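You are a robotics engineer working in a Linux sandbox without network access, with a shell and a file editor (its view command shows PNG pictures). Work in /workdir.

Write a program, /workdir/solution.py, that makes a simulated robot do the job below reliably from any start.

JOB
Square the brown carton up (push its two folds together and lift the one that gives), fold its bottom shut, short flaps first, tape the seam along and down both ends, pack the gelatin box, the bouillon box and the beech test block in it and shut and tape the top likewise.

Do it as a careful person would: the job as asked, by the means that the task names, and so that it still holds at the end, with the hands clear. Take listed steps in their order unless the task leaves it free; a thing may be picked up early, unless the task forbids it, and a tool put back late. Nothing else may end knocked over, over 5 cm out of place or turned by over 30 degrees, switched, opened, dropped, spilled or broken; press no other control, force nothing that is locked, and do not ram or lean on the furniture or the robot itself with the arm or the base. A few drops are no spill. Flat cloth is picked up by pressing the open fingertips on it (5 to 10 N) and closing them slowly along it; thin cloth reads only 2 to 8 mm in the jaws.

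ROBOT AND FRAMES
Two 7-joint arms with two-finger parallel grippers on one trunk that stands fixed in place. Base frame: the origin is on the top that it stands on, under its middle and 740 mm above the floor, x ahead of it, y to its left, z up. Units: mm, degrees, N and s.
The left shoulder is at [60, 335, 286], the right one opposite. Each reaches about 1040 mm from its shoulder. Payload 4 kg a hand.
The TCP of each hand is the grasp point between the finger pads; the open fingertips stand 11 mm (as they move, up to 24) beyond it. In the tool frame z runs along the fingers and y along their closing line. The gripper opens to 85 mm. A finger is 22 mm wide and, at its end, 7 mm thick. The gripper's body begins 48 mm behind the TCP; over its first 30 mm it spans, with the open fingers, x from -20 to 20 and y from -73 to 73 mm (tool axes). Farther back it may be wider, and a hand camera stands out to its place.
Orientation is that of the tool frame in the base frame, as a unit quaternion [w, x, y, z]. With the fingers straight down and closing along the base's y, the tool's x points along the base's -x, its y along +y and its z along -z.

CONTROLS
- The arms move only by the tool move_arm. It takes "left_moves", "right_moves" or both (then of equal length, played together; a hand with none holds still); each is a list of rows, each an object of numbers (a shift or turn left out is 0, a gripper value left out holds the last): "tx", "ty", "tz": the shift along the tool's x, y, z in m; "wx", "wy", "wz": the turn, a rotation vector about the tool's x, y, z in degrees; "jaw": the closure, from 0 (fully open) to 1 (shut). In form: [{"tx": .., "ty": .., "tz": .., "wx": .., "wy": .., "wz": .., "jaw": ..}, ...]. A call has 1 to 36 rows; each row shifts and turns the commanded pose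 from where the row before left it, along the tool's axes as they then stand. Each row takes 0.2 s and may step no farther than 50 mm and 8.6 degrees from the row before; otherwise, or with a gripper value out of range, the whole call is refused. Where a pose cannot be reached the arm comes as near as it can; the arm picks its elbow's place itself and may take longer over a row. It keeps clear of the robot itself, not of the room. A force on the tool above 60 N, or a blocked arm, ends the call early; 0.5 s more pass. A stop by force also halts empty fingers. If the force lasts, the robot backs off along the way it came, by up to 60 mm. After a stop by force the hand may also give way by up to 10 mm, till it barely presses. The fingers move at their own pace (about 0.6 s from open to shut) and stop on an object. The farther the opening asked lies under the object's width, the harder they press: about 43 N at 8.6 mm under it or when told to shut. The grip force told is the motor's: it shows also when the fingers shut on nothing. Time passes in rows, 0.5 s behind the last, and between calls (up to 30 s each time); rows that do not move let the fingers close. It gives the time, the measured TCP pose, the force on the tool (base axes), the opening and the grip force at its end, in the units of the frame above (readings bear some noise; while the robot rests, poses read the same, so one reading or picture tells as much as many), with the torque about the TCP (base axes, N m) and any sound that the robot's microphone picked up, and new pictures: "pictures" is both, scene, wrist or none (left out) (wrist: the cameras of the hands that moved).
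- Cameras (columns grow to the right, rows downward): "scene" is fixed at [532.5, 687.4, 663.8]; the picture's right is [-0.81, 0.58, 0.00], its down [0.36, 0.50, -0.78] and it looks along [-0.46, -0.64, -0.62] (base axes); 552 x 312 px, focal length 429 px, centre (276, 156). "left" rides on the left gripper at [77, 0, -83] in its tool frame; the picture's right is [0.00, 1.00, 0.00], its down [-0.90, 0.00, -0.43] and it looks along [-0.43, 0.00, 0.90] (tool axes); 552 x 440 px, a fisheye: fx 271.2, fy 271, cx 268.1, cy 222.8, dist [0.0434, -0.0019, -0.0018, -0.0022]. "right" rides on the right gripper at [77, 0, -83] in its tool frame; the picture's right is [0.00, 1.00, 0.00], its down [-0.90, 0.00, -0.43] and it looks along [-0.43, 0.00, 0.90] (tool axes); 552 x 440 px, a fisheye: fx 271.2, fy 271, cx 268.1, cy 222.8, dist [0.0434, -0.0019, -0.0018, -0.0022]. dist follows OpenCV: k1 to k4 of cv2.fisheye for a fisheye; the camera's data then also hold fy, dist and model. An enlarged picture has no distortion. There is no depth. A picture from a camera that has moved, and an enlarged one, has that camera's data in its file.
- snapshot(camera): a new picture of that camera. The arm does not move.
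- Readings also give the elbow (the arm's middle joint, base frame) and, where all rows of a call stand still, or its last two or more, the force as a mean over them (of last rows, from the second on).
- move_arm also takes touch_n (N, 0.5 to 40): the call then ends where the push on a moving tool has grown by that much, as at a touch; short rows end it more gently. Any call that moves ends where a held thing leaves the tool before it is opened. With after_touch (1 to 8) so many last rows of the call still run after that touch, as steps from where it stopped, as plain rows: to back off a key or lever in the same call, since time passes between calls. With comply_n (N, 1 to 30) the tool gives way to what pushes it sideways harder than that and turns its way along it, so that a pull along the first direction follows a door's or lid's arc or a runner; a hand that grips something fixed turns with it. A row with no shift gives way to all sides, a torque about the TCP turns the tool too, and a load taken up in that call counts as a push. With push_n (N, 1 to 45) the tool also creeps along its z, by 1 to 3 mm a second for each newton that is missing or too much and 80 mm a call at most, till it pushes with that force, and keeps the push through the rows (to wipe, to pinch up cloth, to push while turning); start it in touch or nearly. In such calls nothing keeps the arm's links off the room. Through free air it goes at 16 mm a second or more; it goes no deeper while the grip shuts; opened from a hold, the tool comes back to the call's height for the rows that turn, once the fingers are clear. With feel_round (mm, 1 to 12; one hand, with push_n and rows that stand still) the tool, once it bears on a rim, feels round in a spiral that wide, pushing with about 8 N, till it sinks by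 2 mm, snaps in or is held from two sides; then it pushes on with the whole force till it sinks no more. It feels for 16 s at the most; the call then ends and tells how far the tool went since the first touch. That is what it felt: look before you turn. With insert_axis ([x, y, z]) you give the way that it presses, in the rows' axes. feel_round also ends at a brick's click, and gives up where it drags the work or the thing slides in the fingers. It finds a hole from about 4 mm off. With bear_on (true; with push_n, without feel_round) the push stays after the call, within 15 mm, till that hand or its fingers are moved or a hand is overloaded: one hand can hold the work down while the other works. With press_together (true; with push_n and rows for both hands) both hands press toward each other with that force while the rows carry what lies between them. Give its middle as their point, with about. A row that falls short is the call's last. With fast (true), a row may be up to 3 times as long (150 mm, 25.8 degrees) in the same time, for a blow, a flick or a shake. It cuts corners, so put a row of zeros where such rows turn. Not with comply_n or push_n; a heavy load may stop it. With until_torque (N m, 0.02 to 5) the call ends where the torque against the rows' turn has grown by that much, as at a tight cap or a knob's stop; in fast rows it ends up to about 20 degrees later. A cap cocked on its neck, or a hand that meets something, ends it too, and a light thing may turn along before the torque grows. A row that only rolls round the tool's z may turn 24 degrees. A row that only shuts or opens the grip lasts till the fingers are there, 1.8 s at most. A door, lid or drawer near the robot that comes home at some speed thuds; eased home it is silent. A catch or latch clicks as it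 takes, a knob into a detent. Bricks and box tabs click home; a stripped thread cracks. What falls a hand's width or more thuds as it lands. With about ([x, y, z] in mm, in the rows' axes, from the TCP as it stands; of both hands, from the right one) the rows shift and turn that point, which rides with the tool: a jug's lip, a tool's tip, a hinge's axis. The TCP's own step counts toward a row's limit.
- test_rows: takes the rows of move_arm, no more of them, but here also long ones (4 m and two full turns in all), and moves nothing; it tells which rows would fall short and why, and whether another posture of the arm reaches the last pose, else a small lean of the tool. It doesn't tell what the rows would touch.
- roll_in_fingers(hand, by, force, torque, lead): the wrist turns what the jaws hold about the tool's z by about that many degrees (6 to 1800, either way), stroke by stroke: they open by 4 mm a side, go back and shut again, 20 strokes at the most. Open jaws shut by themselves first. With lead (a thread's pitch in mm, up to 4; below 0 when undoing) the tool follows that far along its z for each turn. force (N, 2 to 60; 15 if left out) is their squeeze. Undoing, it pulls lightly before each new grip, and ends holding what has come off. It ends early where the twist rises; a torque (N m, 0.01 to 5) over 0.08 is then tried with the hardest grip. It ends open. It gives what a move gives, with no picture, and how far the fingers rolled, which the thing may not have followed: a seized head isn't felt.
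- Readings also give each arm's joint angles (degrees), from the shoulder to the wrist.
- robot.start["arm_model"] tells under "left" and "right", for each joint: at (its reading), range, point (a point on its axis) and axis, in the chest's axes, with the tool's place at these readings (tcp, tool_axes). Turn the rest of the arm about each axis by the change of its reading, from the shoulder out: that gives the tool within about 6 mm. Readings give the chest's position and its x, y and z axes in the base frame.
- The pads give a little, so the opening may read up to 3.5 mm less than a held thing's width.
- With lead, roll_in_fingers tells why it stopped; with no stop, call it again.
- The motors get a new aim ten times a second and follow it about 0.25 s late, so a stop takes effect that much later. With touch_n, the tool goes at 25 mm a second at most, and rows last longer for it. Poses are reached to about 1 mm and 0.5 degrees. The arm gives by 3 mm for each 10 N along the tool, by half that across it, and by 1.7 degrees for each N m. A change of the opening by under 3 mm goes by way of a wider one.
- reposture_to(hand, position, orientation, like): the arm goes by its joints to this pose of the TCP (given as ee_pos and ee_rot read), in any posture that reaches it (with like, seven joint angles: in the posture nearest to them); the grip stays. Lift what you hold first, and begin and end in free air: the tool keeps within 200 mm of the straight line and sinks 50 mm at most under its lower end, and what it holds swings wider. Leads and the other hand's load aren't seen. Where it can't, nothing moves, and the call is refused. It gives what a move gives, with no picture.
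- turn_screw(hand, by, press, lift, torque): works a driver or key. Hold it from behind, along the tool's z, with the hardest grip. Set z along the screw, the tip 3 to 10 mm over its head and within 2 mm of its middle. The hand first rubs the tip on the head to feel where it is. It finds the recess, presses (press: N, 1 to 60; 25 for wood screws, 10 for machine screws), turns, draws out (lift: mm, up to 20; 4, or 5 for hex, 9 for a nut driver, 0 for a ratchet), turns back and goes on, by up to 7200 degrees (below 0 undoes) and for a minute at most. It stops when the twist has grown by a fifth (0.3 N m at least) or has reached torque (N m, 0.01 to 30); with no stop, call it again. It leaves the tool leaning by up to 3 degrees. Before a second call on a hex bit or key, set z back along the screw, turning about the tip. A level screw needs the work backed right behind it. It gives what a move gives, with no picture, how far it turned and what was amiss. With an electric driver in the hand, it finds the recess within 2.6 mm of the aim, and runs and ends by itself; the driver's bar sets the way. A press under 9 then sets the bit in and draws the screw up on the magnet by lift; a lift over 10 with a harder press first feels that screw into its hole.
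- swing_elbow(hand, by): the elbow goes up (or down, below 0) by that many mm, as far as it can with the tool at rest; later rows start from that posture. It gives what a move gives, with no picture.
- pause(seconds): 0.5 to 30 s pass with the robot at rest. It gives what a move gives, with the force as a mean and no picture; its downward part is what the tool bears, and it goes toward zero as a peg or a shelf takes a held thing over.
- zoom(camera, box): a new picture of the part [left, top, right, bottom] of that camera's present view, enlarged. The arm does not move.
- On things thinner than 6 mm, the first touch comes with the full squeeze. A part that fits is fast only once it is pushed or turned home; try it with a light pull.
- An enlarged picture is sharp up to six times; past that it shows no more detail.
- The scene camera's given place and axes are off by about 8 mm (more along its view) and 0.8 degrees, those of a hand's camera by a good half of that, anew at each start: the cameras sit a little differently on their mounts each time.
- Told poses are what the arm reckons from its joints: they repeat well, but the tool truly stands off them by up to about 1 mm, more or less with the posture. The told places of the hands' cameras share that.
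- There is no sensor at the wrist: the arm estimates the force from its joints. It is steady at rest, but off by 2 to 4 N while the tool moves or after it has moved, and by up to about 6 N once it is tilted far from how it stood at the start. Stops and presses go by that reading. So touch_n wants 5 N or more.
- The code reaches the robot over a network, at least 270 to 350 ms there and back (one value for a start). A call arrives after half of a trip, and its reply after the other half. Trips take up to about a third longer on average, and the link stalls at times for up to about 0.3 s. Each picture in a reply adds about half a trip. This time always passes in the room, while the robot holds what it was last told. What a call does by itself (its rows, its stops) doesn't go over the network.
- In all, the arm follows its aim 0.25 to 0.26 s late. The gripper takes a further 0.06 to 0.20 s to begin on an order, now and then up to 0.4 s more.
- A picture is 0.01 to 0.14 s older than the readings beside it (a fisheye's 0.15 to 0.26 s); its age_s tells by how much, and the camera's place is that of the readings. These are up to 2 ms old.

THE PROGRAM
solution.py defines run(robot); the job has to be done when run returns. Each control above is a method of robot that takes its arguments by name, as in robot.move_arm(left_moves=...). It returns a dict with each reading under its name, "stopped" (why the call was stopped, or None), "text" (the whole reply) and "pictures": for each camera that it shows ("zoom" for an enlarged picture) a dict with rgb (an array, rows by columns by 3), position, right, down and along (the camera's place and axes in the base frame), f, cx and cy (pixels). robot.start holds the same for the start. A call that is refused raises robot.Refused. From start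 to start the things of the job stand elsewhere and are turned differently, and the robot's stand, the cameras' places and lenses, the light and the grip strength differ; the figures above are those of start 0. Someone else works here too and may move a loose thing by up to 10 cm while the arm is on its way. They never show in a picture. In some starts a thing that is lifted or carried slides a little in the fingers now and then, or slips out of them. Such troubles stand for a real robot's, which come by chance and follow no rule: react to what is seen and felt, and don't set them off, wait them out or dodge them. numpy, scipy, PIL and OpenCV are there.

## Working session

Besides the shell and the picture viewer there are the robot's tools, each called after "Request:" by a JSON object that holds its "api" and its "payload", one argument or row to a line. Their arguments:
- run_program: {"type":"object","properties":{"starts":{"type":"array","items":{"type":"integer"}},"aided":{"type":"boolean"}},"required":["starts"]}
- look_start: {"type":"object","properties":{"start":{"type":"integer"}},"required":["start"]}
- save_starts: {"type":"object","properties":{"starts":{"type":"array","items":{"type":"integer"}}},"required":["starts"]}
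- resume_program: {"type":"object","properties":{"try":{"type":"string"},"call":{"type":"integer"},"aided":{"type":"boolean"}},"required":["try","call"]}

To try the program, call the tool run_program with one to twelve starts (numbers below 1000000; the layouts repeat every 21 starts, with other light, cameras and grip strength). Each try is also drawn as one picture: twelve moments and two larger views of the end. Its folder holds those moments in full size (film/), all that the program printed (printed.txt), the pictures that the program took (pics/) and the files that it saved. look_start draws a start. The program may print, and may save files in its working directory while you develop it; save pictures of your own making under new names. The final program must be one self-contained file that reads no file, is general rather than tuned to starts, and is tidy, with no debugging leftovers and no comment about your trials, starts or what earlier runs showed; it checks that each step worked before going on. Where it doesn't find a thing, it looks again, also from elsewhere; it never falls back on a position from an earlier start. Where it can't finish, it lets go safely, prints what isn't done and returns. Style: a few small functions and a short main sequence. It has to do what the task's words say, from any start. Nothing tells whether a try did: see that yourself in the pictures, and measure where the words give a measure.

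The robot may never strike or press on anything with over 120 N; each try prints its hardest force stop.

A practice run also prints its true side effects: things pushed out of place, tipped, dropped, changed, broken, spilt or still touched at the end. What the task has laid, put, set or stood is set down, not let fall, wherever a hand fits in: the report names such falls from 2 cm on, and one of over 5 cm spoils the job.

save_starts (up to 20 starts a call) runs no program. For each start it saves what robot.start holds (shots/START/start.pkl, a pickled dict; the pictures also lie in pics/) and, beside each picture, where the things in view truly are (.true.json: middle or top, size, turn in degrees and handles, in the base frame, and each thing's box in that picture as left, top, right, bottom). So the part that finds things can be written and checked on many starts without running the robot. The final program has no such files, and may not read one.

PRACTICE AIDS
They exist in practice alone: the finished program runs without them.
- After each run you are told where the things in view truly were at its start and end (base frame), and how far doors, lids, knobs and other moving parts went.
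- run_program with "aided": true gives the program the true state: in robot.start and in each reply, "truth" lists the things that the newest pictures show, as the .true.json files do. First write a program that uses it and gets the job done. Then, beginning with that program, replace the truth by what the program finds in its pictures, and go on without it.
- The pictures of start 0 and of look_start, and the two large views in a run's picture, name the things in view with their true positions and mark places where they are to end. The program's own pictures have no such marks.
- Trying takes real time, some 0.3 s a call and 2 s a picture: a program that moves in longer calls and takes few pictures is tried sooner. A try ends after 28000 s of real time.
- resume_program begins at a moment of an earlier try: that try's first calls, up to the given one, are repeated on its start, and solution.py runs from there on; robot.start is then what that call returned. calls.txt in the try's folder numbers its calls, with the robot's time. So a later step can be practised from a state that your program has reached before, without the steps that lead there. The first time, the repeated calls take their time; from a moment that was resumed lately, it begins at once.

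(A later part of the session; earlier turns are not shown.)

```bash
cd /workdir; wc -l src/*.py; ls dev; cat src/a_geometry.py src/b_motion.py
```

```text
  137 src/a_geometry.py
  379 src/b_motion.py
  114 src/c_vision.py
  115 src/d_things.py
  245 src/e_scene.py
  562 src/f_job.py
   80 src/g_main.py
  133 src/z_dev.py
 1765 total
__pycache__
all.sh
cases.py
config.py
data.py
dry.py
dry2.py
ed.py
exp1.py
grip.py
hand.png
holds.py
lg.sh
lib.py
maps.py
marg.py
mk.sh
mm.sh
park.py
plan.py
prog.py
resurvey.py
sheet.py
showmaps.py
steps.py
tapeinit.py
topview.py
v.py
"""Squares up a flat carton, tapes its bottom, packs three things in it and tapes its top.

Lengths are in mm, angles in degrees, forces in N. A pose is a 4 x 4 matrix in the base frame.
"""
import itertools
import re
from contextlib import suppress
from copy import copy
from functools import partial

import cv2
import numpy as np
from scipy.optimize import least_squares
from scipy.spatial.transform import Rotation

X, Y, Z = np.eye(3)
inv, norm = np.linalg.inv, np.linalg.norm
HANDS = ("left", "right")
OTHER = {"left": "right", "right": "left"}
SIDE = {"left": 1, "right": -1}


class Failed(Exception):
    """A step did not work."""


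# ---------------------------------------------------------------- geometry

def sin(angle):
    return np.sin(np.radians(angle))


def cos(angle):
    return np.cos(np.radians(angle))


def unit(v):
    return np.asarray(v, float) / norm(v, axis=-1, keepdims=True)


def heading(angle):
    return X * cos(angle) + Y * sin(angle)


def bearing(v):
    return np.degrees(np.arctan2(v[1], v[0]))


def turn(axis, angle):
    return Rotation.from_rotvec(unit(axis) * angle, degrees=True).as_matrix()


def turn_of(R):
    return Rotation.from_matrix(R).as_rotvec(degrees=True)


def pose(p, R=np.eye(3)):
    T = np.eye(4)
    T[:3, :3], T[:3, 3] = R, p
    return T


def lying_at(x, y, yaw):
    return pose([x, y, 0], turn(Z, yaw))


def axes(z, x):
    """The rotation with this z axis whose x axis is nearest to x."""
    y = unit(np.cross(z, x))
    return np.column_stack([np.cross(y, unit(z)), y, unit(z)])


def leaning(out, lean):
    """A hand that points down and has its wrist and its camera leant toward out."""
    return axes(-Z * cos(lean) - out * sin(lean), out)


def shifted(T, by):
    return pose(by) @ T


def carried(T, points):
    """Points, or balls (points with a radius), taken from the frame T to the frame that T is in."""
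    moved = points[..., :3] @ T[..., :3, :3].swapaxes(-1, -2) + T[..., None, :3, 3]
    rest = np.broadcast_to(points[..., 3:], moved.shape[:-1] + (points.shape[-1] - 3,))
    return np.concatenate([moved, rest], -1)


def apart(A, B):
    """Distance and angle between two poses."""
    return norm(A[:3, 3] - B[:3, 3]), norm(turn_of(A[:3, :3].T @ B[:3, :3]))


def near(A, B, distance, angle):
    return np.less(apart(A, B), (distance, angle)).all()


def between(A, B, share):
    R = Rotation.from_rotvec(turn_of(A[:3, :3].T @ B[:3, :3]) * share, degrees=True).as_matrix()
    return pose(A[:3, 3] + (B[:3, 3] - A[:3, 3]) * share, A[:3, :3] @ R)


def subdivided(paths, step, angle):
    """Equally long paths, cut alike into pieces no longer than step and angle."""
    out = [[path[0]] for path in paths]
    for i in range(1, len(paths[0])):
        longest = np.max([apart(path[i - 1], path[i]) for path in paths], 0) / (step, angle)
        n = max(1, int(np.ceil(longest.max() - 1e-6)))
        for path, fine in zip(paths, out):
            fine += [between(path[i - 1], path[i], (k + 1) / n) for k in range(n)]
    return out


def spanning(T, low, high):
    """The box between two corners in the frame T."""
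    return T @ pose(np.add(low, high) / 2), np.abs(np.subtract(high, low)) / 2


def within(points, box, margin=0):
    """Which points lie over or under a level box."""
    T, half = box
    return (np.abs(carried(inv(T), points))[..., :2] < half[:2] + margin).all(-1)


def ball_gap(A, B):
    """The least gap between two sets of balls."""
    a, b = A[..., :3], B[..., :3]
    squares = (a * a).sum(-1)[..., None] + (b * b).sum(-1)[..., None, :] - 2 * a @ b.swapaxes(-1, -2)
    return ((np.sqrt(np.abs(squares)) - B[..., None, :, 3]).min(-1) - A[..., 3]).min(-1)


def box_gap(balls, T, half):
    """The least gap between a set of balls and a box."""
    d = np.abs((balls[..., :3] - T[:3, 3]) @ T[:3, :3]) - half
    return (norm(np.maximum(d, 0), axis=-1) + np.minimum(d.max(-1), 0) - balls[..., 3]).min(-1)


# ---------------------------------------------------------------- arms

TRUNK = np.array([[0, 0, 15, 55], [40, 0, 72, 34], [0, 0, 72, 34], [-50, 0, 72, 38]]
                 + [[(80 - z) / 8, 0, z, 24 if z < 850 else 90] for z in range(110, 1100, 40)]
                 + [[60, y, z, 50] for y in (330, -330) for z in range(25, 250, 50)], float)
FINGERTIPS = np.array([[x, y, 23.7] for x in (11, -11) for y in (5, -5)])


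def hand_balls(opening):
    """Balls that cover a hand, in its tool frame."""
    y, s = opening / 2 + 6, opening / 85
    half = np.array([[0, y, 12 - 13 * s, 11], [0, y + 8, -18 - 13 * s, 17],
                     [0, 42 + 12 * s, -62 - 5 * s, 20], [57, 26, -152, 24]])
    body = [[0, 0, -72, 25], [0, 0, -120, 42], [-40, 0, -100, 22], [80, 0, -100, 20],
            [0, 0, -170, 40], [0, 0, -215, 40], [0, 0, -260, 48]]
    return np.vstack([half, half * [1, -1, 1, 1], body])


def touching(point, R, direction):
    """The tool pose at which the fingertips, coming along direction, just touch point."""
    corners = FINGERTIPS @ R.T
    reach = corners @ direction
    return pose(point - corners[reach > reach.max() - 0.01].mean(0), R)


class Chain:
    """Kinematics of one arm, for many postures at once."""

    def __init__(self, model, chest):
        self.zero = np.array(model["at"])
        self.low, self.high = np.array(model["range"], float).T
        self.low[3] += 10                                       # the robot refuses a straight elbow
        self.points, self.axes = np.array(model["point"]) + chest, unit(model["axis"])
        tool_axes = np.array(model["tool_axes"])
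        self.tool = pose(model["tcp"] + chest, axes(tool_axes[2], tool_axes[0]))
        self.cross = np.array([np.cross(np.eye(3), axis) for axis in self.axes])

    def forward(self, q):
        """Tool poses, joint points and joint axes."""
        angle = (q - self.zero).T[..., None, None]
        cross, points = self.cross[:, None], self.points[:, None, :, None]
        M = np.tile(np.eye(4), (7, len(q), 1, 1))
        M[..., :3, :3] += sin(angle) * cross + (1 - cos(angle)) * (cross @ cross)
        M[..., :3, 3:] = points - M[..., :3, :3] @ points
        M = np.array(list(itertools.accumulate(M, np.matmul)))
        points = (M[..., :3, :3] @ points + M[..., :3, 3:])[..., 0]
        directions = (M[..., :3, :3] @ self.axes[:, None, :, None])[..., 0]
        return M[-1] @ self.tool, points.swapaxes(0, 1), directions.swapaxes(0, 1)

    def solve(self, T, q, rounds):
        """The postures that q settle into for the pose T, and which of them reach it."""
        for _ in range(rounds):
            F, points, directions = self.forward(q)
            twist = np.radians(turn_of(T[:3, :3] @ F[:, :3, :3].swapaxes(1, 2)))
            error = np.hstack([T[:3, 3] - F[:, :3, 3], 200 * twist])
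            size = norm(error, axis=1)
            if size.max() < 0.3:
                break
            J = np.concatenate([np.cross(directions, F[:, None, :3, 3] - points), 200 * directions], 2)
            error *= 120 / np.maximum(size, 120)[:, None]
            change = J @ np.linalg.solve(J.swapaxes(1, 2) @ J + 100 * np.eye(6), error[..., None])
            q = np.clip(q + np.degrees(change[..., 0]), self.low, self.high)
        return q, size < 1

    def follow(self, path, q):
        """The runs of postures (run, step, joint) that follow the whole path from near q."""
        runs = np.zeros((len(q), 0, 7))
        for i, T in enumerate(path):
            q, good = self.solve(T, q, 6 if i else 40)
            q, runs = q[good], np.concatenate([runs, q[:, None]], 1)[good]
            if not len(q):
                break
        return runs

    def balls(self, q, hand):
        """Balls that cover the upper arm (7), the forearm (5) and the hand."""
        T, points, _ = self.forward(q)
        centres = np.concatenate([np.linspace(points[:, 1], points[:, 3], 7, axis=1),
                                  np.linspace(points[:, 3], points[:, 5], 6, axis=1)[:, 1:]], 1)
        radii = np.tile([62, 55, 50, 48, 48, 55, 62, 55, 45, 42, 42, 52], (len(q), 1))
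        return np.concatenate([np.dstack([centres, radii]), carried(T, hand)], 1)


def merit(ease, room):
    return ease + 10 * np.sqrt(np.clip(room, 0, 80)) + 10 * np.minimum(room, 0)


def route(start, goal, free, low, high, chance):
    """A chain of postures with free straight ways between them, by two random trees. It is empty if they never meet."""
    def grow(tree, target):
        branch = min(tree, key=lambda b: norm(b[-1] - target))
        for q in np.linspace(branch[-1], target, int(np.abs(target - branch[-1]).max() / 20) + 2)[1:]:
            if not free(branch[-1], q):
                break
            branch = branch + [q]
            tree.append(branch)
        return branch

    trees = [[start]], [[goal]]
    for k in range(1500):
        target = start + (goal - start) * chance.rand() + chance.randn(7) * (10 + k / 5)
        one = grow(trees[k % 2], np.clip(target, low, high))
        two = grow(trees[1 - k % 2], one[-1])
        if np.allclose(one[-1], two[-1]):
            return two + one[::-1] if k % 2 else one + two[::-1]
    return []


def way_up(chain, q, free):
    """Postures that lift the hand straight up out of the things on the bench, as far as that is free."""
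    T = chain.forward(q[None])[0][0]
    yield q
    for height in np.arange(40, 340 - T[2, 3], 40):
        (higher,), (reached,) = chain.solve(shifted(T, height * Z), q[None], 10)
        if not reached or not free(q, higher):
            return
        yield (q := higher)


def shortened(way, free):
    if len(way) < 3:
        return way
    farthest = next(i for i in range(len(way) - 1, 0, -1) if i == 1 or free(way[0], way[i]))
    return [way[0], *shortened(way[farthest:], free)]


class Arms:
    """Moves the two arms and keeps them clear of the robot, the room and the things."""

    def __init__(self, robot):
        self.robot, self.reply = robot, robot.start
        chest = np.array(robot.start["chest position"])
        self.chain = {h: Chain(robot.start["arm_model"][h], chest) for h in HANDS}
        self.aim = {h: self.at(h) for h in HANDS}
        self.held, self.furniture, self.things = {}, [], []
        self.chance = np.random.RandomState(0)

    def at(self, h):
        w, *xyz = self.reply[h + "_ee_rot"]
        return pose(self.reply[h + "_ee_pos"], Rotation.from_quat([*xyz, w]).as_matrix())

    def joints(self, h):
        return np.array(self.reply[h + "_joint angles"])

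    def opening(self, h):
        return self.reply[h + "_grip_width"]

    def give(self, h):
        """How far the hand is pushed off its aim."""
        return self.at(h)[:3, 3] - self.aim[h][:3, 3]

    def move(self, paths, step=40, angle=8, opening=None, **options):
        """Takes the hands along their paths together. Returns False if a touch ended the move."""
        hands = list(paths)
        rest = subdivided([[self.aim[h], *np.reshape(paths[h], (-1, 4, 4))] for h in hands], step, angle)
        while len(rest[0]) > 1:
            rest = subdivided([[self.aim[h]] + path[1:] for h, path in zip(hands, rest)], 45, 8.3)
            rows = {h + "_moves": [self.row(A, B, opening) for A, B in zip(path, path[1:37])]
                    for h, path in zip(hands, rest)}
            self.reply = self.robot.move_arm(**rows, **options)
            why = self.reply["stopped"] or ("out of reach" if "out of reach" in self.reply["text"] else "")
            row = re.search(r"in row (\d+)", why)
            done = int(row[1]) - 1 if row else min(36, len(rest[0]) - 1) - bool(why)
            rest = [path[done:] for path in rest]
            for h, path in zip(hands, rest):
                self.aim[h] = self.at(h) if why else path[0]
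                if "as was asked" in why:
                    way, got = (T[:3, 3] - path[0][:3, 3] for T in (path[1], self.at(h)))
                    self.aim[h] = between(path[0], path[1], got @ way / (way @ way + 1e-9))
                self.check_hold(h)
            if "as was asked" in why:
                return False
            if why and "left the tool" not in why:
                raise Failed(f"a move ended early ({why})")
        return True

    @staticmethod
    def row(A, B, opening):
        D = inv(A) @ B
        row = dict(zip(("tx", "ty", "tz", "wx", "wy", "wz"), np.r_[D[:3, 3] / 1000, turn_of(D[:3, :3])].tolist()))
        return row if opening is None else {**row, "jaw": float(1 - opening / 85)}

    def feel(self, paths, **options):
        """Moves slowly where the way should be free, and gives up at a touch."""
        if not self.move(paths, step=15, touch_n=14, **options):
            raise Failed("a hand met something on its way")

    def shift(self, hands, by, **options):
        return self.move({h: shifted(self.aim[h], by) for h in hands}, **options)

    def set_opening(self, hands, opening):
        if any(abs(self.opening(h) - opening) > 2 for h in hands):
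            self.shift(hands, 0 * Z, opening=opening)

    def close_gently(self, h, width):
        """Closes on a thing in short steps, so that the fingers neither strike nor crush it."""
        for opening in width + 3.6 - 3.2 * np.arange(4):
            self.move({h: [self.aim[h]] * 4}, opening=opening)

    def grips(self, h):
        return self.opening(h) > 12 and self.reply[h + "_finger_force"] > 2.5

    def check_hold(self, h):
        if h in self.held and not self.grips(h):
            thing, grip = self.held.pop(h)
            T = self.at(h) @ inv(grip)
            thing.pose, thing.fell = lying_at(*T[:2, 3], bearing(T[:3, 0])), True
            raise Failed(f"the {thing.name} left the fingers")

    def body(self, h, opening=None):
        """Balls that cover a hand and what it holds."""
        balls = hand_balls(self.opening(h) if opening is None else opening)
        if h in self.held:
            thing, grip = self.held[h]
            balls = np.vstack([balls, carried(inv(grip), thing.balls())])
        return balls

    def balls(self, h):
        return self.chain[h].balls(self.joints(h)[None], self.body(h))[0]

    def standing(self):
        """The things that are known to stand on the bench."""
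        lifted = [thing for thing, _ in self.held.values()]
        return [thing for thing in self.things if thing not in lifted and thing.pose is not None]

    def room(self, balls):
        return min(ball_gap(balls, TRUNK), *(box_gap(balls, *box) for box in self.furniture))

    def clearance(self, h, q, at_work=False, in_step=False):
        """For each posture, the room to what stands still, from the links to the furniture, and to the other arm.

        A hand at work may touch things, and an arm that moves in step with this one is judged elsewhere.
        """
        balls = self.chain[h].balls(q, self.body(h))
        shy = balls[:, :12] if at_work else balls
        still = [(shy[..., 2] - shy[..., 3]).min(1), ball_gap(balls[:, 3:], TRUNK),
                 ball_gap(balls[:, 11:], balls[:, :4]), ball_gap(balls[:, 12:24], balls[:, 4:9]),
                 *(box_gap(balls[:, 1:], *box) for box in self.furniture),
                 *(box_gap(shy[:, 1:], *thing.box()) for thing in self.standing())]
        kinds = [np.min(still, 0), np.min([box_gap(balls[:, 5:12], *box) for box in self.furniture], 0)]
        return np.column_stack(kinds if in_step else kinds + [ball_gap(balls[:, 3:], self.balls(OTHER[h]))])

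    def swing(self, h, A, B):
        """Poses that lead from A to B round the front of the shoulder."""
        def turned(T, angle):
            return pose(shoulder, turn(Z, angle)) @ shifted(T, -shoulder)

        shoulder = self.chain[h].points[1]
        angle = bearing(B[:3, 3] - shoulder) - bearing(A[:3, 3] - shoulder)
        return [turned(between(A, turned(B, -angle), share), angle * share) for share in np.linspace(0, 1, 9)]

    def lead_in(self, h, T):
        """The present posture and, if the arm can swing from it to T, the postures on that way."""
        now = self.joints(h)
        return [now, *self.chain[h].follow(self.swing(h, self.aim[h], T), now[None]).reshape(-1, 7)]

    def ways(self, h, path, in_step, count):
        """The better ways of following the path, each as its ease, its room, its first posture and its balls."""
        chain, now, chance = self.chain[h], self.lead_in(h, path[0])[-1], np.random.RandomState(0)
        seeds = np.vstack([now, now + chance.randn(15, 7) * 25, chance.uniform(chain.low, chain.high, (count, 7)) * 0.8])
        runs = chain.follow(path, seeds)
        if not len(runs):
            return []
        play, bend = np.minimum(runs - chain.low, chain.high - runs).min(1), np.abs(runs[..., [1, 5]]).min((1, 2))
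        ease = (8 * np.sqrt(np.minimum(play, 30)).sum(1) + np.minimum(bend, 20)
                - (0.6 if h in self.held else 0.12) * np.abs(runs[:, 0] - now).max(1))
        some = runs[:, np.linspace(0, len(path) - 1, min(len(path), 13)).astype(int)]
        room = self.clearance(h, some.reshape(-1, 7), True, in_step).reshape(len(runs), -1).min(1)
        return [(ease[i], room[i], runs[i, 0], chain.balls(some[i], self.body(h))) for i in np.argsort(-merit(ease, room))[:25]]

    def postures(self, paths, least_room=-10, count=300):
        """The best postures from which one arm, or both in step, can follow these paths, or None."""
        choices, fine = [], subdivided(list(paths.values()), 40, 10)
        for ways in itertools.product(*(self.ways(h, path, len(paths) == 2, count) for h, path in zip(paths, fine))):
            ease, rooms, starts, balls = zip(*ways)
            room = min([*rooms, *(ball_gap(arm[:, :12], other).min() for arm, other in itertools.permutations(balls, 2))])
            if room > least_room:
                choices.append((merit(sum(ease), room), dict(zip(paths, starts))))
        return max(choices, key=lambda choice: choice[0])[1] if choices else None

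    def can(self, h, path, least_room=8):
        stretch = norm(np.array(path)[:, :3] @ [0, 0, -310, 1] - self.chain[h].points[1], axis=1)
        hand = carried(np.array(path), self.body(h)).reshape(-1, 4)
        return (250 < stretch.min() and stretch.max() < 725 and self.room(hand) > least_room
                and self.postures({h: path}, least_room, 60) is not None)

    def best_postures(self, paths):
        goals = self.postures(paths)
        if goals is None:
            raise Failed(f"out of reach for the {' and the '.join(paths)} arm")
        return goals

    def reach(self, paths, like=None):
        """Takes the hands through free air to the starts of their paths, in the best postures or like those given."""
        like = like or self.best_postures(paths)
        goals = {h: self.chain[h].solve(path[0], like[h][None], 40)[0][0] for h, path in paths.items()}
        order = sorted(paths, key=lambda h: -ball_gap(self.chain[h].balls(goals[h][None], self.body(h))[0], self.balls(OTHER[h])))
        if len(order) == 2 and self.clearance(order[0], goals[order[0]][None], True).min() < 0:
            self.withdraw(order[1])
        for h in order:
            self.travel(h, paths[h][0], goals[h])

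    def travel(self, h, T, goal):
        """Goes to the pose T in the posture goal, and plans anew where the robot takes another posture on the way."""
        for _ in range(4):
            way = self.free_way(h, T, goal)
            if all(self.glide(h, a, b, T if np.allclose(b, goal) else None) for a, b in zip(way, way[1:])):
                return
        if not near(self.aim[h], T, 1, 1):
            raise Failed(f"the {h} arm finds no way")

    def free_way(self, h, T, goal):
        """Postures from the present one to the goal, with free straight ways between them."""
        chain, ends = self.chain[h], np.array([self.joints(h), goal])
        end_room = np.minimum(self.clearance(h, ends) - 2, 25)

        def free(a, b, margin=25):
            q = np.linspace(a, b, int(np.abs(a - b).max() / 3) + 2)
            wanted = (end_room + 0.5 * np.abs(q[:, None] - ends).max(2, keepdims=True)).min(1)
            return (self.clearance(h, q) > np.minimum(wanted, [margin, 55, 55])).all()

        def length(way):
            q = np.vstack([np.linspace(a, b, 8) for a, b in zip(way, way[1:])])
            return norm(np.diff(chain.forward(q)[0][:, :3, 3], axis=0), axis=1).sum()

        way = shortened([*self.lead_in(h, T), goal], free)
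        if all(free(a, b, 6 if h in self.held else 25) for a, b in zip(way, way[1:])):
            return way
        limits = chain.low + [3, 3, 3, 10, 3, 3, 3], chain.high - 3
        out, back = (list(way_up(chain, q, free)) for q in ends)
        routes = (route(out[-1], back[-1], free, *limits, self.chance) for _ in range(8 if h in self.held else 3))
        routes = [shortened(out + way + back[::-1], free) for way in itertools.takewhile(len, routes)]
        if not routes:
            raise Failed(f"the {h} arm finds no free way")
        return min(routes, key=length)

    def glide(self, h, a, b, T=None):
        """Goes from one posture to another in hops, or in rows where the robot refuses them. Returns False if it strays."""
        poses = self.chain[h].forward(np.linspace(a, b, 9))[0]
        p, end = poses[:, :3, 3], poses[-1] if T is None else T
        direct = p[:, 2].min() > p[[0, -1], 2].min() - 30 and norm(p - np.linspace(p[0], p[-1], 9), axis=1).max() < 150
        if not (direct and self.hop(h, end, b)):
            if np.abs(a - b).max() > 10:
                return self.glide(h, a, (a + b) / 2) and self.glide(h, (a + b) / 2, b, T)
            self.feel({h: end})
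        return np.abs(self.joints(h) - b).max() < 25

    def withdraw(self, h):
        T = pose([350, 420 * SIDE[h], 380], leaning(heading(45 * SIDE[h]), 0))
        if not near(T, self.aim[h], 5, 5):
            self.reach({h: [T]})

    def rest(self, *hands):
        """Takes those of the hands that are empty out of the way and opens them."""
        hands = [h for h in hands if h not in self.held]
        for h in hands:
            self.withdraw(h)
        self.set_opening(hands, 85)

    def hop(self, h, T, q):
        """Goes to a pose and a posture by the joints, and back if it meets something. Returns False if the robot refuses."""
        before = self.aim[h], self.joints(h)
        try:
            why = self.reposture(h, T, q)
        except self.robot.Refused:
            return False
        if why:
            self.reposture(h, *before)
            raise Failed(f"a move ended early ({why})")
        return True

    def reposture(self, h, T, q):
        *xyz, w = Rotation.from_matrix(T[:3, :3]).as_quat().tolist()
        self.reply = self.robot.reposture_to(hand=h, position=T[:3, 3].tolist(), orientation=[w, *xyz], like=q.tolist())
        self.aim[h] = self.at(h) if self.reply["stopped"] else T
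        self.check_hold(h)
        return self.reply["stopped"]
```

```bash
cd /workdir; cat src/c_vision.py src/d_things.py src/e_scene.py
```

```text
# ---------------------------------------------------------------- pictures

FOCAL, WIDE, HIGH = 240, 760, 520                # the distortion-free picture
RAYS = unit(np.dstack([*np.meshgrid(np.arange(WIDE) - WIDE / 2, np.arange(HIGH) - HIGH / 2),
                       np.full((HIGH, WIDE), FOCAL)])).astype(np.float32)
PIXELS = np.arange(HIGH * WIDE).reshape(HIGH, WIDE)
CAMERA = pose([77, 0, -83], axes([-0.4305, 0, 0.9026], Y))
TINTS = {"bench": (-0.10, 0.07), "brown": (0.22, -0.35), "green": (-0.22, -0.20),   # log red/green, log blue/green
         "purple": (0.16, 0.26), "red": (0.90, -0.17), "amber": (0.50, -0.80)}
FLOOR_TINT = (0.11, -0.19)


def view(eye, target, up):
    """The tool pose that has the hand's camera at eye and shows the target above the fingers."""
    along = np.subtract(target, eye)
    return pose(eye, axes(along, np.cross(along, up)) @ turn(X, -10)) @ inv(CAMERA)


class Picture:
    """A hand camera's picture, freed of the fisheye's distortion and of its colour cast."""

    def __init__(self, shot, robot_balls):
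        self.told = self.pose = pose(shot["position"], axes(shot["along"], shot["right"]))
        angle = np.arccos(RAYS[..., 2])
        scale = np.polyval([*shot["dist"][::-1], 1], angle ** 2) / np.sinc(angle / np.pi)
        source = RAYS[..., :2] * scale[..., None] * (shot["f"], shot["fy"]) + (shot["cx"], shot["cy"])
        rgb = cv2.remap(cv2.GaussianBlur(shot["rgb"].astype(np.float32), (0, 0), 0.6),
                        source.astype(np.float32), None, cv2.INTER_LINEAR)
        self.grey = rgb.mean(2).astype(np.uint8)
        self.tint = np.log((rgb[..., ::2] + 4) / (rgb[..., 1:2] + 4))
        self.clear = (rgb.max(2) > 25) & (angle < 1.0)
        for *centre, radius in carried(inv(self.pose), robot_balls).astype(np.float32):
            if norm(centre) > radius:
                self.clear &= RAYS @ np.array(centre) < np.sqrt(norm(centre) ** 2 - radius ** 2)

    def correct(self, mount, cast):
        self.pose, self.tint = self.told @ mount, self.tint - np.float32(cast)
        return self

    def unlike(self, tints):
        return np.min([norm(self.tint - np.float32(tint), axis=2) for tint in tints], 0)

    def votes(self, colours):
        """1 where a pixel has one of the colours, -1 where it has another, 0 where the robot hides it."""
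        own = self.unlike(TINTS[name] for name in colours)
        other = self.unlike(TINTS[name] for name in TINTS if name not in colours)
        return np.clip(3 * (other - own) / (other + own), -1, 1) * self.clear

    def floor(self, bench):
        """Which pixels show the floor past the bench's edge. It is nearly as brown as card and wood."""
        eye, rays = self.pose[:3, 3], RAYS @ self.pose[:3, :3].T
        past = ~within(eye - rays * eye[2] / np.minimum(rays[..., 2:], -0.01), bench)
        pale = self.unlike([FLOOR_TINT]) < self.unlike(TINTS.values())
        return cv2.morphologyEx(np.uint8(past & pale & self.clear), cv2.MORPH_OPEN, np.ones((4, 4))) > 0

    def pixels(self, points):
        local = (points - self.pose[:3, 3]) @ self.pose[:3, :3]
        return local[..., :2] * FOCAL / np.maximum(local[..., 2:], 10) + (WIDE / 2, HIGH / 2)

    def sample(self, image, points):
        return cv2.remap(image.astype(np.float32), self.pixels(points).astype(np.float32), None, cv2.INTER_LINEAR)

    def cover(self, image, solids):
        """The pixels of the image that these convex solids would cover."""
        pixels = self.pixels(solids)
        low = np.clip(pixels.min((0, 1)), 0, (WIDE - 1, HIGH - 1)).astype(int)
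        high = np.clip(pixels.max((0, 1)) + 2, 1, (WIDE, HIGH)).astype(int)
        mask = np.zeros((high - low)[::-1], np.uint8)
        for outline in ((pixels - low) * 16).astype(np.int32):
            cv2.fillConvexPoly(mask, cv2.convexHull(outline), 1, shift=4)
        return image[low[1]:high[1], low[0]:high[0]][mask.view(bool)]


def mount_error(pictures):
    """How a camera sits off its told place: rays to the same detail from two places have to meet."""
    sift, matcher, pairs = cv2.SIFT_create(contrastThreshold=0.015), cv2.BFMatcher(), []
    details = [(p, *sift.detectAndCompute(p.grey, p.clear.astype(np.uint8))) for p in pictures]
    for (one, spots, codes), (two, other_spots, other_codes) in itertools.combinations(details, 2):
        pairs += [((one.told, two.told), (spots[a.queryIdx].pt, other_spots[a.trainIdx].pt))
                  for a, b in matcher.knnMatch(codes, other_codes, 2) if a.distance < 0.75 * b.distance]
    places, pixels = map(np.array, zip(*pairs))
    rays = unit(np.insert(pixels - 0.25 - (WIDE / 2, HIGH / 2), 2, FOCAL, axis=2))

    def mount(x):
        return pose(3 * x[:3], Rotation.from_rotvec(0.3 * x[3:], degrees=True).as_matrix())

    def misses(x):
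        T = places @ mount(x)
        way = unit(T[:, 1, :3, 3] - T[:, 0, :3, 3])
        a, b = np.cross(way, (T[..., :3, :3] @ rays[..., None])[..., 0].swapaxes(0, 1))
        return FOCAL * (np.cross(a, b) * way).sum(1) / np.hypot(norm(a, axis=1), norm(b, axis=1))

    x = np.zeros(6)
    for limit in (3, 1, 0.5):
        x = least_squares(lambda x: np.r_[limit * np.arctan(misses(x) / limit), 0.4 * x], x).x
    return mount(x)


def climb(score, x, steps, halvings):
    """Pattern search for the highest score. Returns its place."""
    x, best = np.array(x, float), score(np.array(x, float))
    single = np.diag(steps)[np.nonzero(steps)]
    pairs = [a + sign * b for a, b in itertools.combinations(single[:4], 2) for sign in (1, -1)]
    moves = np.vstack([single, *pairs])
    for scale in 0.5 ** np.arange(halvings + 1):
        before = None
        while best != before:
            before = best
            for move in np.vstack([moves, -moves]) * scale:
                while (value := score(x + move)) > best:
                    best, x = value, x + move
    return x


# ---------------------------------------------------------------- things

CORNERS = np.array(list(itertools.product((-1, 1), repeat=3)))
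LENGTH, WIDTH, DEPTH, FLAP, BOARD = 220, 150, 101, 76, 4     # the carton's inner size, flaps and thickness


def slab(centre, size):
    return np.add(centre, CORNERS * size / 2)


class Thing:
    """Something made of convex solids. Its origin is on the bench, its x axis along its length."""

    form = give = np.zeros(0)                                # what bends in it, and the steps to try that in

    def __init__(self, name, colours, shape=None):
        self.name, self.colours, self.shape = name, colours, np.array(shape)
        self.pose, self.fell = None, False

    def solids(self, form):
        return self.shape

    def other_stances(self):
        """The other forms that it may be found in after a fall."""
        return []

    def bounds(self):
        points = self.solids(self.form).reshape(-1, 3)
        return (points.max(0) + points.min(0)) / 2, (points.max(0) - points.min(0)) / 2

    def box(self):
        centre, half = self.bounds()
        return self.pose @ pose(centre), half

    def balls(self):
        """A row of balls along each solid."""
        return np.array([[*centre, norm(s[0] - s[3]) / 2] for s in self.solids(self.form)
                         for centre in np.linspace(s[:4].mean(0), s[4:].mean(0), 7)[1::2]])


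class Item(Thing):
    """A box to pack. Its form is its size as it lies, and the fingers close on its y sides."""

    give = np.zeros(3)

    def __init__(self, name, colour, size, slot):
        super().__init__(name, [colour])
        self.form, self.slot = np.array(size, float), slot

    def solids(self, form):
        return slab(form[2] / 2 * Z, form)[None]

    def other_stances(self):
        sizes = list(itertools.permutations(self.form))[1:] if self.fell else []
        return [size for size in sizes if (size[0] > size[1]) == (self.form[0] > self.form[1])]

    def packed(self):
        """Its pose in the carton: near the middle, clear of the short flaps' sweep."""
        side, y, yaw = self.slot
        return pose([side * (self.form[1] / 2 + 7.5), y, 7], turn(Z, yaw))


class Gun(Thing):
    """The tape gun on its side, from the middle of its handle."""

    ROLLER = pose([228.3, -34.1, 29], turn(Z, 53))           # x toward the blade, z along the axle
    CORE = pose([126, 26, 53])                               # the upper face of the roll's red core
    ROLLER_RADIUS, CORE_RADIUS = 12.5, 37

    def __init__(self):
        roll = [carried(lying_at(127, 26, yaw), slab(29 * Z, [103, 34, 48])) for yaw in range(0, 180, 36)]
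        nose = carried(lying_at(209, -20, -35), slab(29 * Z, [70, 8, 48]))
        super().__init__("tape gun", ["red", "amber"], [slab([2, 0, 29], [130, 22, 26]), *roll, nose])
        self.home = None


class Carton(Thing):
    """Its form is the angle between its walls and the angles of its upper short and long flaps."""

    def __init__(self):
        super().__init__("carton", ["brown", "amber"])
        self.stance, self.form = "lying", np.array([2.0, 0, 0])

    @property
    def give(self):
        return [4, 0, 0 if self.stance == "lying" else 8]

    @property
    def rim(self):
        """The height of the upper long flaps' folds."""
        return DEPTH + (2.5 if self.stance == "upright" else FLAP)

    def low_fold(self):
        """The middle of the fold that stays on the bench while the lying carton is opened."""
        return self.pose[:3, 3] - (LENGTH + WIDTH * cos(self.form[0])) / 2 * self.pose[:3, 0]

    def open_to(self, angle):
        self.pose = self.pose @ pose(WIDTH / 2 * (cos(angle) - cos(self.form[0])) * X)
        self.form = np.array([angle, 0.0, 0.0])

    def solids(self, form):
        side, end = WIDTH / 2 * heading(max(form[0], 2)), LENGTH / 2 * X
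        corners, rim, panels = [end - side, end + side, side - end, -end - side], self.rim * Z, []
        for a, b, flap in zip(corners, corners[1:] + corners[:1], [*form[1:]] * 2):
            out = unit([b[1] - a[1], a[0] - b[0], 0])
            panels += [[a, b - a, rim, BOARD * out],
                       [a + rim, b - a, FLAP * (Z * cos(flap) - out * sin(flap)), BOARD * out]]
        if self.stance == "upright":
            panels.append([corners[3], 2 * end, 2 * side, BOARD * Z])
        solids = np.c_[np.ones(8), CORNERS > 0] @ np.array(panels)
        if self.stance == "lying":
            return solids[..., [0, 2, 1]] + [0, -FLAP - DEPTH / 2, side[1] + BOARD]
        return solids


# ---------------------------------------------------------------- finding things

CELL = 8
GRID = np.dstack([*np.mgrid[-960:960:CELL, -960:960:CELL], np.zeros((1920 // CELL,) * 2)])
UNSEEN = [(X, 610, 2000), (-X, 90, 2000), (Y, 700, 2000), (-Y, 700, 2000), (X, 380, 280)]   # side, distance, height
SURVEY = [([200, 180, 560], [60, 150, 0], -X),               # eye, target and up of the left hand's views
          ([220, 60, 450], [100, 380, 0], -Y),
          ([330, 370, 450], [120, 90, 0], X - Y),
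          ([420, 200, 440], [130, 130, 0], X + Y)]


def colour_cast(picture):
    """By how much the bench's tint in this picture differs from its own."""
    tints = picture.sample(picture.tint, GRID)[(norm(GRID - 100 * X, axis=2) < 280) & (picture.sample(picture.clear, GRID) == 1)]
    bluer_half = tints[np.argsort(tints @ [1, -1])[:len(tints) // 2]]
    return np.median(bluer_half, 0) - TINTS["bench"]


def without_specks(mask, least_width):
    disc = cv2.getStructuringElement(cv2.MORPH_ELLIPSE, (least_width // CELL | 1,) * 2)
    return cv2.morphologyEx(np.uint8(mask), cv2.MORPH_OPEN, disc)


def largest_patch(mask):
    _, labels, stats, _ = cv2.connectedComponentsWithStats(without_specks(mask, 100))
    return labels == 1 + np.argmax(np.r_[stats[1:, cv2.CC_STAT_AREA], 0])


def leaning_board(T, left, right, front):
    return spanning(T @ pose(front * Y, turn(X, -22)), [left, 0, 0], [right, 250, 305])


class Scene:
    """Knows where the bench and the things are, and looks for them with the hands' cameras."""

    def __init__(self, robot):
        self.robot, self.arms = robot, Arms(robot)
        self.carton, self.gun = Carton(), Gun()
        self.items = [Item("gelatin box", "purple", [85, 54, 30], (-1, -23, 90)),
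                      Item("bouillon box", "green", [75, 46, 32], (1, -25, 90)),
                      Item("beech test block", "brown", [40, 60, 35], (0, 47, -90))]
        self.arms.things = [self.carton, self.gun, *self.items]
        self.arms.furniture = [(pose(out * (reach + 1000)), np.array([1000, 1000, height])) for out, reach, height in UNSEEN]
        self.calibration = {}
        self.bench = self.open_bench = self.flat_place = self.site = self.gun_hand = None

    def loose_items(self):
        return [item for item in self.items if item in self.arms.things]

    def picture(self, h, masked=True):
        shot = self.robot.snapshot(camera=h)["pictures"][h]
        robot_balls = np.vstack([TRUNK, *map(self.arms.balls, HANDS)]) if masked else TRUNK[:0]
        return Picture(shot, robot_balls).correct(*self.calibration[h])

    def picture_from(self, h, T):
        self.arms.reach({h: [T]})
        return self.picture(h)

    def look_round(self, h):
        self.arms.rest(OTHER[h])
        return [self.picture_from(h, view(*np.array(row) * [1, SIDE[h], 1])) for row in SURVEY]

    def survey(self):
        """Calibrates both cameras, maps the bench, finds the things and picks the place to work at."""
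        arms, pictures = self.arms, []
        arms.move({h: shifted(arms.aim[h], (400 - arms.aim[h][2, 3]) * Z) for h in HANDS})
        for h in sorted(HANDS, key=lambda h: SIDE[h] * arms.aim[h][1, 3]):
            self.calibration[h] = np.eye(4), 0
            own = self.look_round(h)
            self.calibration[h] = mount_error(own), colour_cast(own[0])
            pictures += [p.correct(*self.calibration[h]) for p in own]
        self.take_stock(pictures)

    def take_stock(self, pictures):
        self.map_bench(pictures)
        self.find_all(pictures)
        self.gun.home = self.gun.pose
        self.gun_hand = "left" if self.gun.pose[1, 3] > 0 else "right"
        self.site, x = (lying_at(230, -88, 0), 215) if self.gun_hand == "left" else (lying_at(234, 85, -90), 230)
        self.flat_place = lying_at(x, 0, np.copysign(90, self.carton.pose[1, 0]))

    def map_bench(self, pictures):
        """Finds the bench and the instruction board on it. Behind and beside the bench the arms keep out."""
        def share(masks):
            seen = np.sum([p.sample(mask & p.clear, GRID) for p, mask in zip(pictures, masks)], 0)
            return seen / np.maximum(looks, 1)

        looks = np.sum([p.sample(p.clear, GRID) for p in pictures], 0)
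        blue, brown = share(p.tint @ [-1, 1] > 0.1 for p in pictures), share(p.votes(["brown"]) > 0 for p in pictures)
        top = without_specks(cv2.morphologyEx(np.uint8(blue > 0.5), cv2.MORPH_CLOSE, np.ones((3, 3))), 110) > 0
        centre, size, angle = cv2.minAreaRect(GRID[top][:, :2].astype(np.float32))
        T, (long, short) = lying_at(*centre, angle + 90 * (size[0] < size[1])), np.sort(size)[::-1] / 2
        self.bench = T, np.array([long, short, 0])
        card = largest_patch(within(GRID, self.bench) & (brown > 0.7))
        board = GRID[largest_patch(within(GRID, self.bench, -20) & (blue < 0.35) & (looks > 0.9) & ~card)]
        T = T @ lying_at(0, 0, 180 * (carried(inv(T), GRID[card])[:, 1].mean() > 0))     # y toward the wall
        far = np.sign(T[:3, 0] @ T[:3, 3])
        self.arms.furniture = [spanning(T, [-2000, short, 0], [2000, 2000, 2000]),
                               spanning(T, [far * long, -2000, 0], [far * 2000, 2000, 2000]),
                               spanning(T, [-far * (long + 150), -2000, 0], [-far * 2000, 0, 45]),
                               leaning_board(T, -far * (long + 255), -far * 2000, 50)]
        self.open_bench = within(GRID, self.bench)
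        if len(board):
            def front(frame):
                points = carried(inv(frame), board)
                return points[points[:, 1] < points[:, 1].min() + 50]

            T = max((T @ lying_at(0, 0, yaw) for yaw in range(-30, 31, 2)), key=lambda frame: len(front(frame)))
            (left, y, _), (right, _, _) = front(T).min(0) - CELL, front(T).max(0) + CELL
            self.arms.furniture.append(leaning_board(T, left, right, y))
            self.open_bench &= ~within(GRID, spanning(T, [left - 20, y - 20, 0], [right + 20, 2000, 0]))

    def votes(self, thing, picture):
        """The picture's votes for the thing, without those of the pixels that other things account for."""
        votes = np.where(picture.floor(self.bench), -1, picture.votes(thing.colours))
        for other in self.arms.standing():
            if other.name != thing.name:
                solids = carried(other.pose, other.solids(other.form) * [1.04, 1.04, 1])
                votes.flat[picture.cover(PIXELS, solids)] = 0
        return votes

    def fit(self, thing, pictures, guesses):
        """Fits the thing's outline to its colours in the pictures. Returns its pose and form, or None."""
        votes = [self.votes(thing, p) for p in pictures]

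        def covered(x, grown=1):
            solids = carried(lying_at(*x[:3]), thing.solids(x[3:]) * [grown, grown, 1])
            return np.concatenate([p.cover(v, solids) for p, v in zip(pictures, votes)])

        def score(x):
            return covered(x).sum() - 5 * np.abs(x[3:] - thing.form).sum()

        def best(form):
            starts = sorted((np.r_[T[:2, 3], bearing(T[:3, 0]), form] for T in guesses), key=score)
            return climb(score, max((climb(score, x, steps, 0) for x in starts[-3:]), key=score), steps, 4)

        steps = [8, 8, 4, *thing.give]
        x = best(thing.form)
        for other in map(best, thing.other_stances()):
            x = other if score(other) > 1.1 * score(x) else x
        inner, outer = covered(x), covered(x, 1.4)
        filled = (inner > 0).sum() / max(100, (inner != 0).sum())
        spilt = ((outer > 0.8).sum() - (inner > 0.8).sum()) / max(100, (outer != 0).sum() - (inner != 0).sum())
        self.quality = filled, spilt
        on_bench = within(carried(lying_at(*x[:3]), thing.bounds()[0][None]), self.bench, 20).all()
        return (lying_at(*x[:3]), x[3:]) if on_bench and filled > 0.5 and spilt < 0.5 else None

    def likely_poses(self, thing, pictures):
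        """Poses round the spot of the bench that looks most like the thing."""
        centre, half = thing.bounds()
        votes = np.array([p.sample(self.votes(thing, p), GRID + centre[2] * Z) for p in pictures])
        share = np.maximum(votes, 0).sum(0) / (np.abs(votes).sum(0) + 0.1) * self.open_bench
        spread = np.sqrt(half[0] * half[1]) / CELL
        blob = cv2.GaussianBlur(share, (0, 0), 0.6 * spread) - 1.3 * cv2.GaussianBlur(share, (0, 0), 1.6 * spread)
        x, y, _ = GRID.reshape(-1, 3)[blob.argmax()]
        return [lying_at(x, y, yaw) @ pose(-centre) for yaw in range(0, 360, 20)]

    def recognise(self, thing, pictures):
        """Looks for the thing in these pictures, first where it was. Returns whether it is there."""
        found = thing.pose is not None and self.fit(thing, pictures, [thing.pose])
        if not found:
            found = self.fit(thing, pictures, self.likely_poses(thing, pictures))
            if found and thing is self.carton and found[1][0] < 15:
                found = self.slots_first(found[0], pictures), found[1]
        if found:
            thing.pose, thing.form = found
        return bool(found)

    @staticmethod
    def slots_first(T, pictures):
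        """Turns the flat carton's pose so that x points from the slots in its upper layer to the fold that gives."""
        lines = np.array([[[x, y, 12] for y in np.r_[-115:-60:5, 65:120:5]] for x in np.arange(-12, 13) - (LENGTH - WIDTH) / 2])

        def darkness(T):
            greys = [np.median(p.sample(p.grey, carried(T, lines)), axis=1) for p in pictures
                     if p.sample(p.clear, carried(T, lines)).mean() > 0.9]
            return np.mean([np.median(grey) - grey.min() for grey in greys] or 0)

        return max((T, T @ lying_at(0, 0, 180)), key=darkness)

    def find(self, thing, pictures):
        """Finds the thing in these pictures, or else by looking round."""
        if self.recognise(thing, pictures):
            return
        if not any(self.recognise(thing, self.look_round(h)) for h in HANDS if h not in self.arms.held):
            raise Failed(f"the {thing.name} is nowhere to be seen")

    def find_all(self, pictures):
        for thing in self.arms.things:
            self.find(thing, pictures)

    def is_packed(self, item, picture):
        """Whether a picture into the carton shows the item. If so it no longer counts as a thing on the bench."""
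        floor = picture.cover(PIXELS, carried(self.carton.pose, slab(30 * Z, [LENGTH - 30, WIDTH - 30, 0])[None]))
        own, grey = picture.votes(item.colours).flat[floor] > 0, picture.grey.flat[floor]
        if "brown" in item.colours:
            own &= grey > 1.3 * np.median(grey[own])            # wood is lighter than card in its own shade
        if own.mean() > 0.02:
            self.arms.things.remove(item)
        return item not in self.arms.things

    def grip_on_gun(self):
        """Finds by the core of its roll how the gun sits in the hand, as it may slide and tip between the fingers."""
        h, arms = self.gun_hand, self.arms
        picture, core = self.picture(h, masked=False), arms.at(h) @ inv(arms.held[h][1]) @ Gun.CORE
        votes, rim = picture.votes(["red"]), Gun.CORE_RADIUS * heading(np.arange(0, 360, 15)[None, :, None])
        sight = axes((inv(core) @ picture.pose)[:3, 3], Y)

        def slip(x):
            return pose(sight @ x[:3], turn(Y, x[3]))

        def covered(x):
            return picture.cover(votes, carried(core @ slip(x), rim))

        x = climb(lambda x: covered(x).sum(), np.zeros(4), [4, 4, 8, 2], 4)
        if covered(x).mean() > 0.7:
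            found = shifted(slip(x), -slip(x)[1, 3] * Y)
            arms.held[h] = self.gun, Gun.CORE @ inv(core @ found) @ arms.at(h)
        return arms.held[h][1]

    def look_at_carton(self):
        """Finds the carton from both sides, or with the one hand that is free."""
        centre, pictures = self.site[:3, 3], []
        for h in sorted(set(HANDS) - set(self.arms.held), key=lambda h: SIDE[h] * self.arms.aim[h][1, 3]):
            out = np.array([110, 240 * SIDE[h], 0])
            pictures.append(self.picture_from(h, view(centre + out + 500 * Z, centre + 80 * Z, out)))
        self.find(self.carton, pictures)
        return pictures

    def approach(self, thing, plan, like=None):
        """Takes the hands to the starts of the paths that plan() gives, and makes sure that the thing is still there."""
        paths, place, form = plan(), thing.pose, thing.form
        self.arms.reach(paths, like)
        seen = self.recognise(thing, [self.picture(h) for h in paths]) and near(place, thing.pose, 15, 10)
        if thing is self.carton:
            thing.pose, thing.form = place, form                # from so near it is seen less well than before
            if not seen:
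                self.look_at_carton()
                if seen := near(place, thing.pose, 15, 10):
                    self.arms.reach(plan(), like)
        if not seen or (thing.fell and not np.allclose(thing.form, form, atol=6)):
            raise Failed(f"the {thing.name} is not where it was")
        return plan()
```

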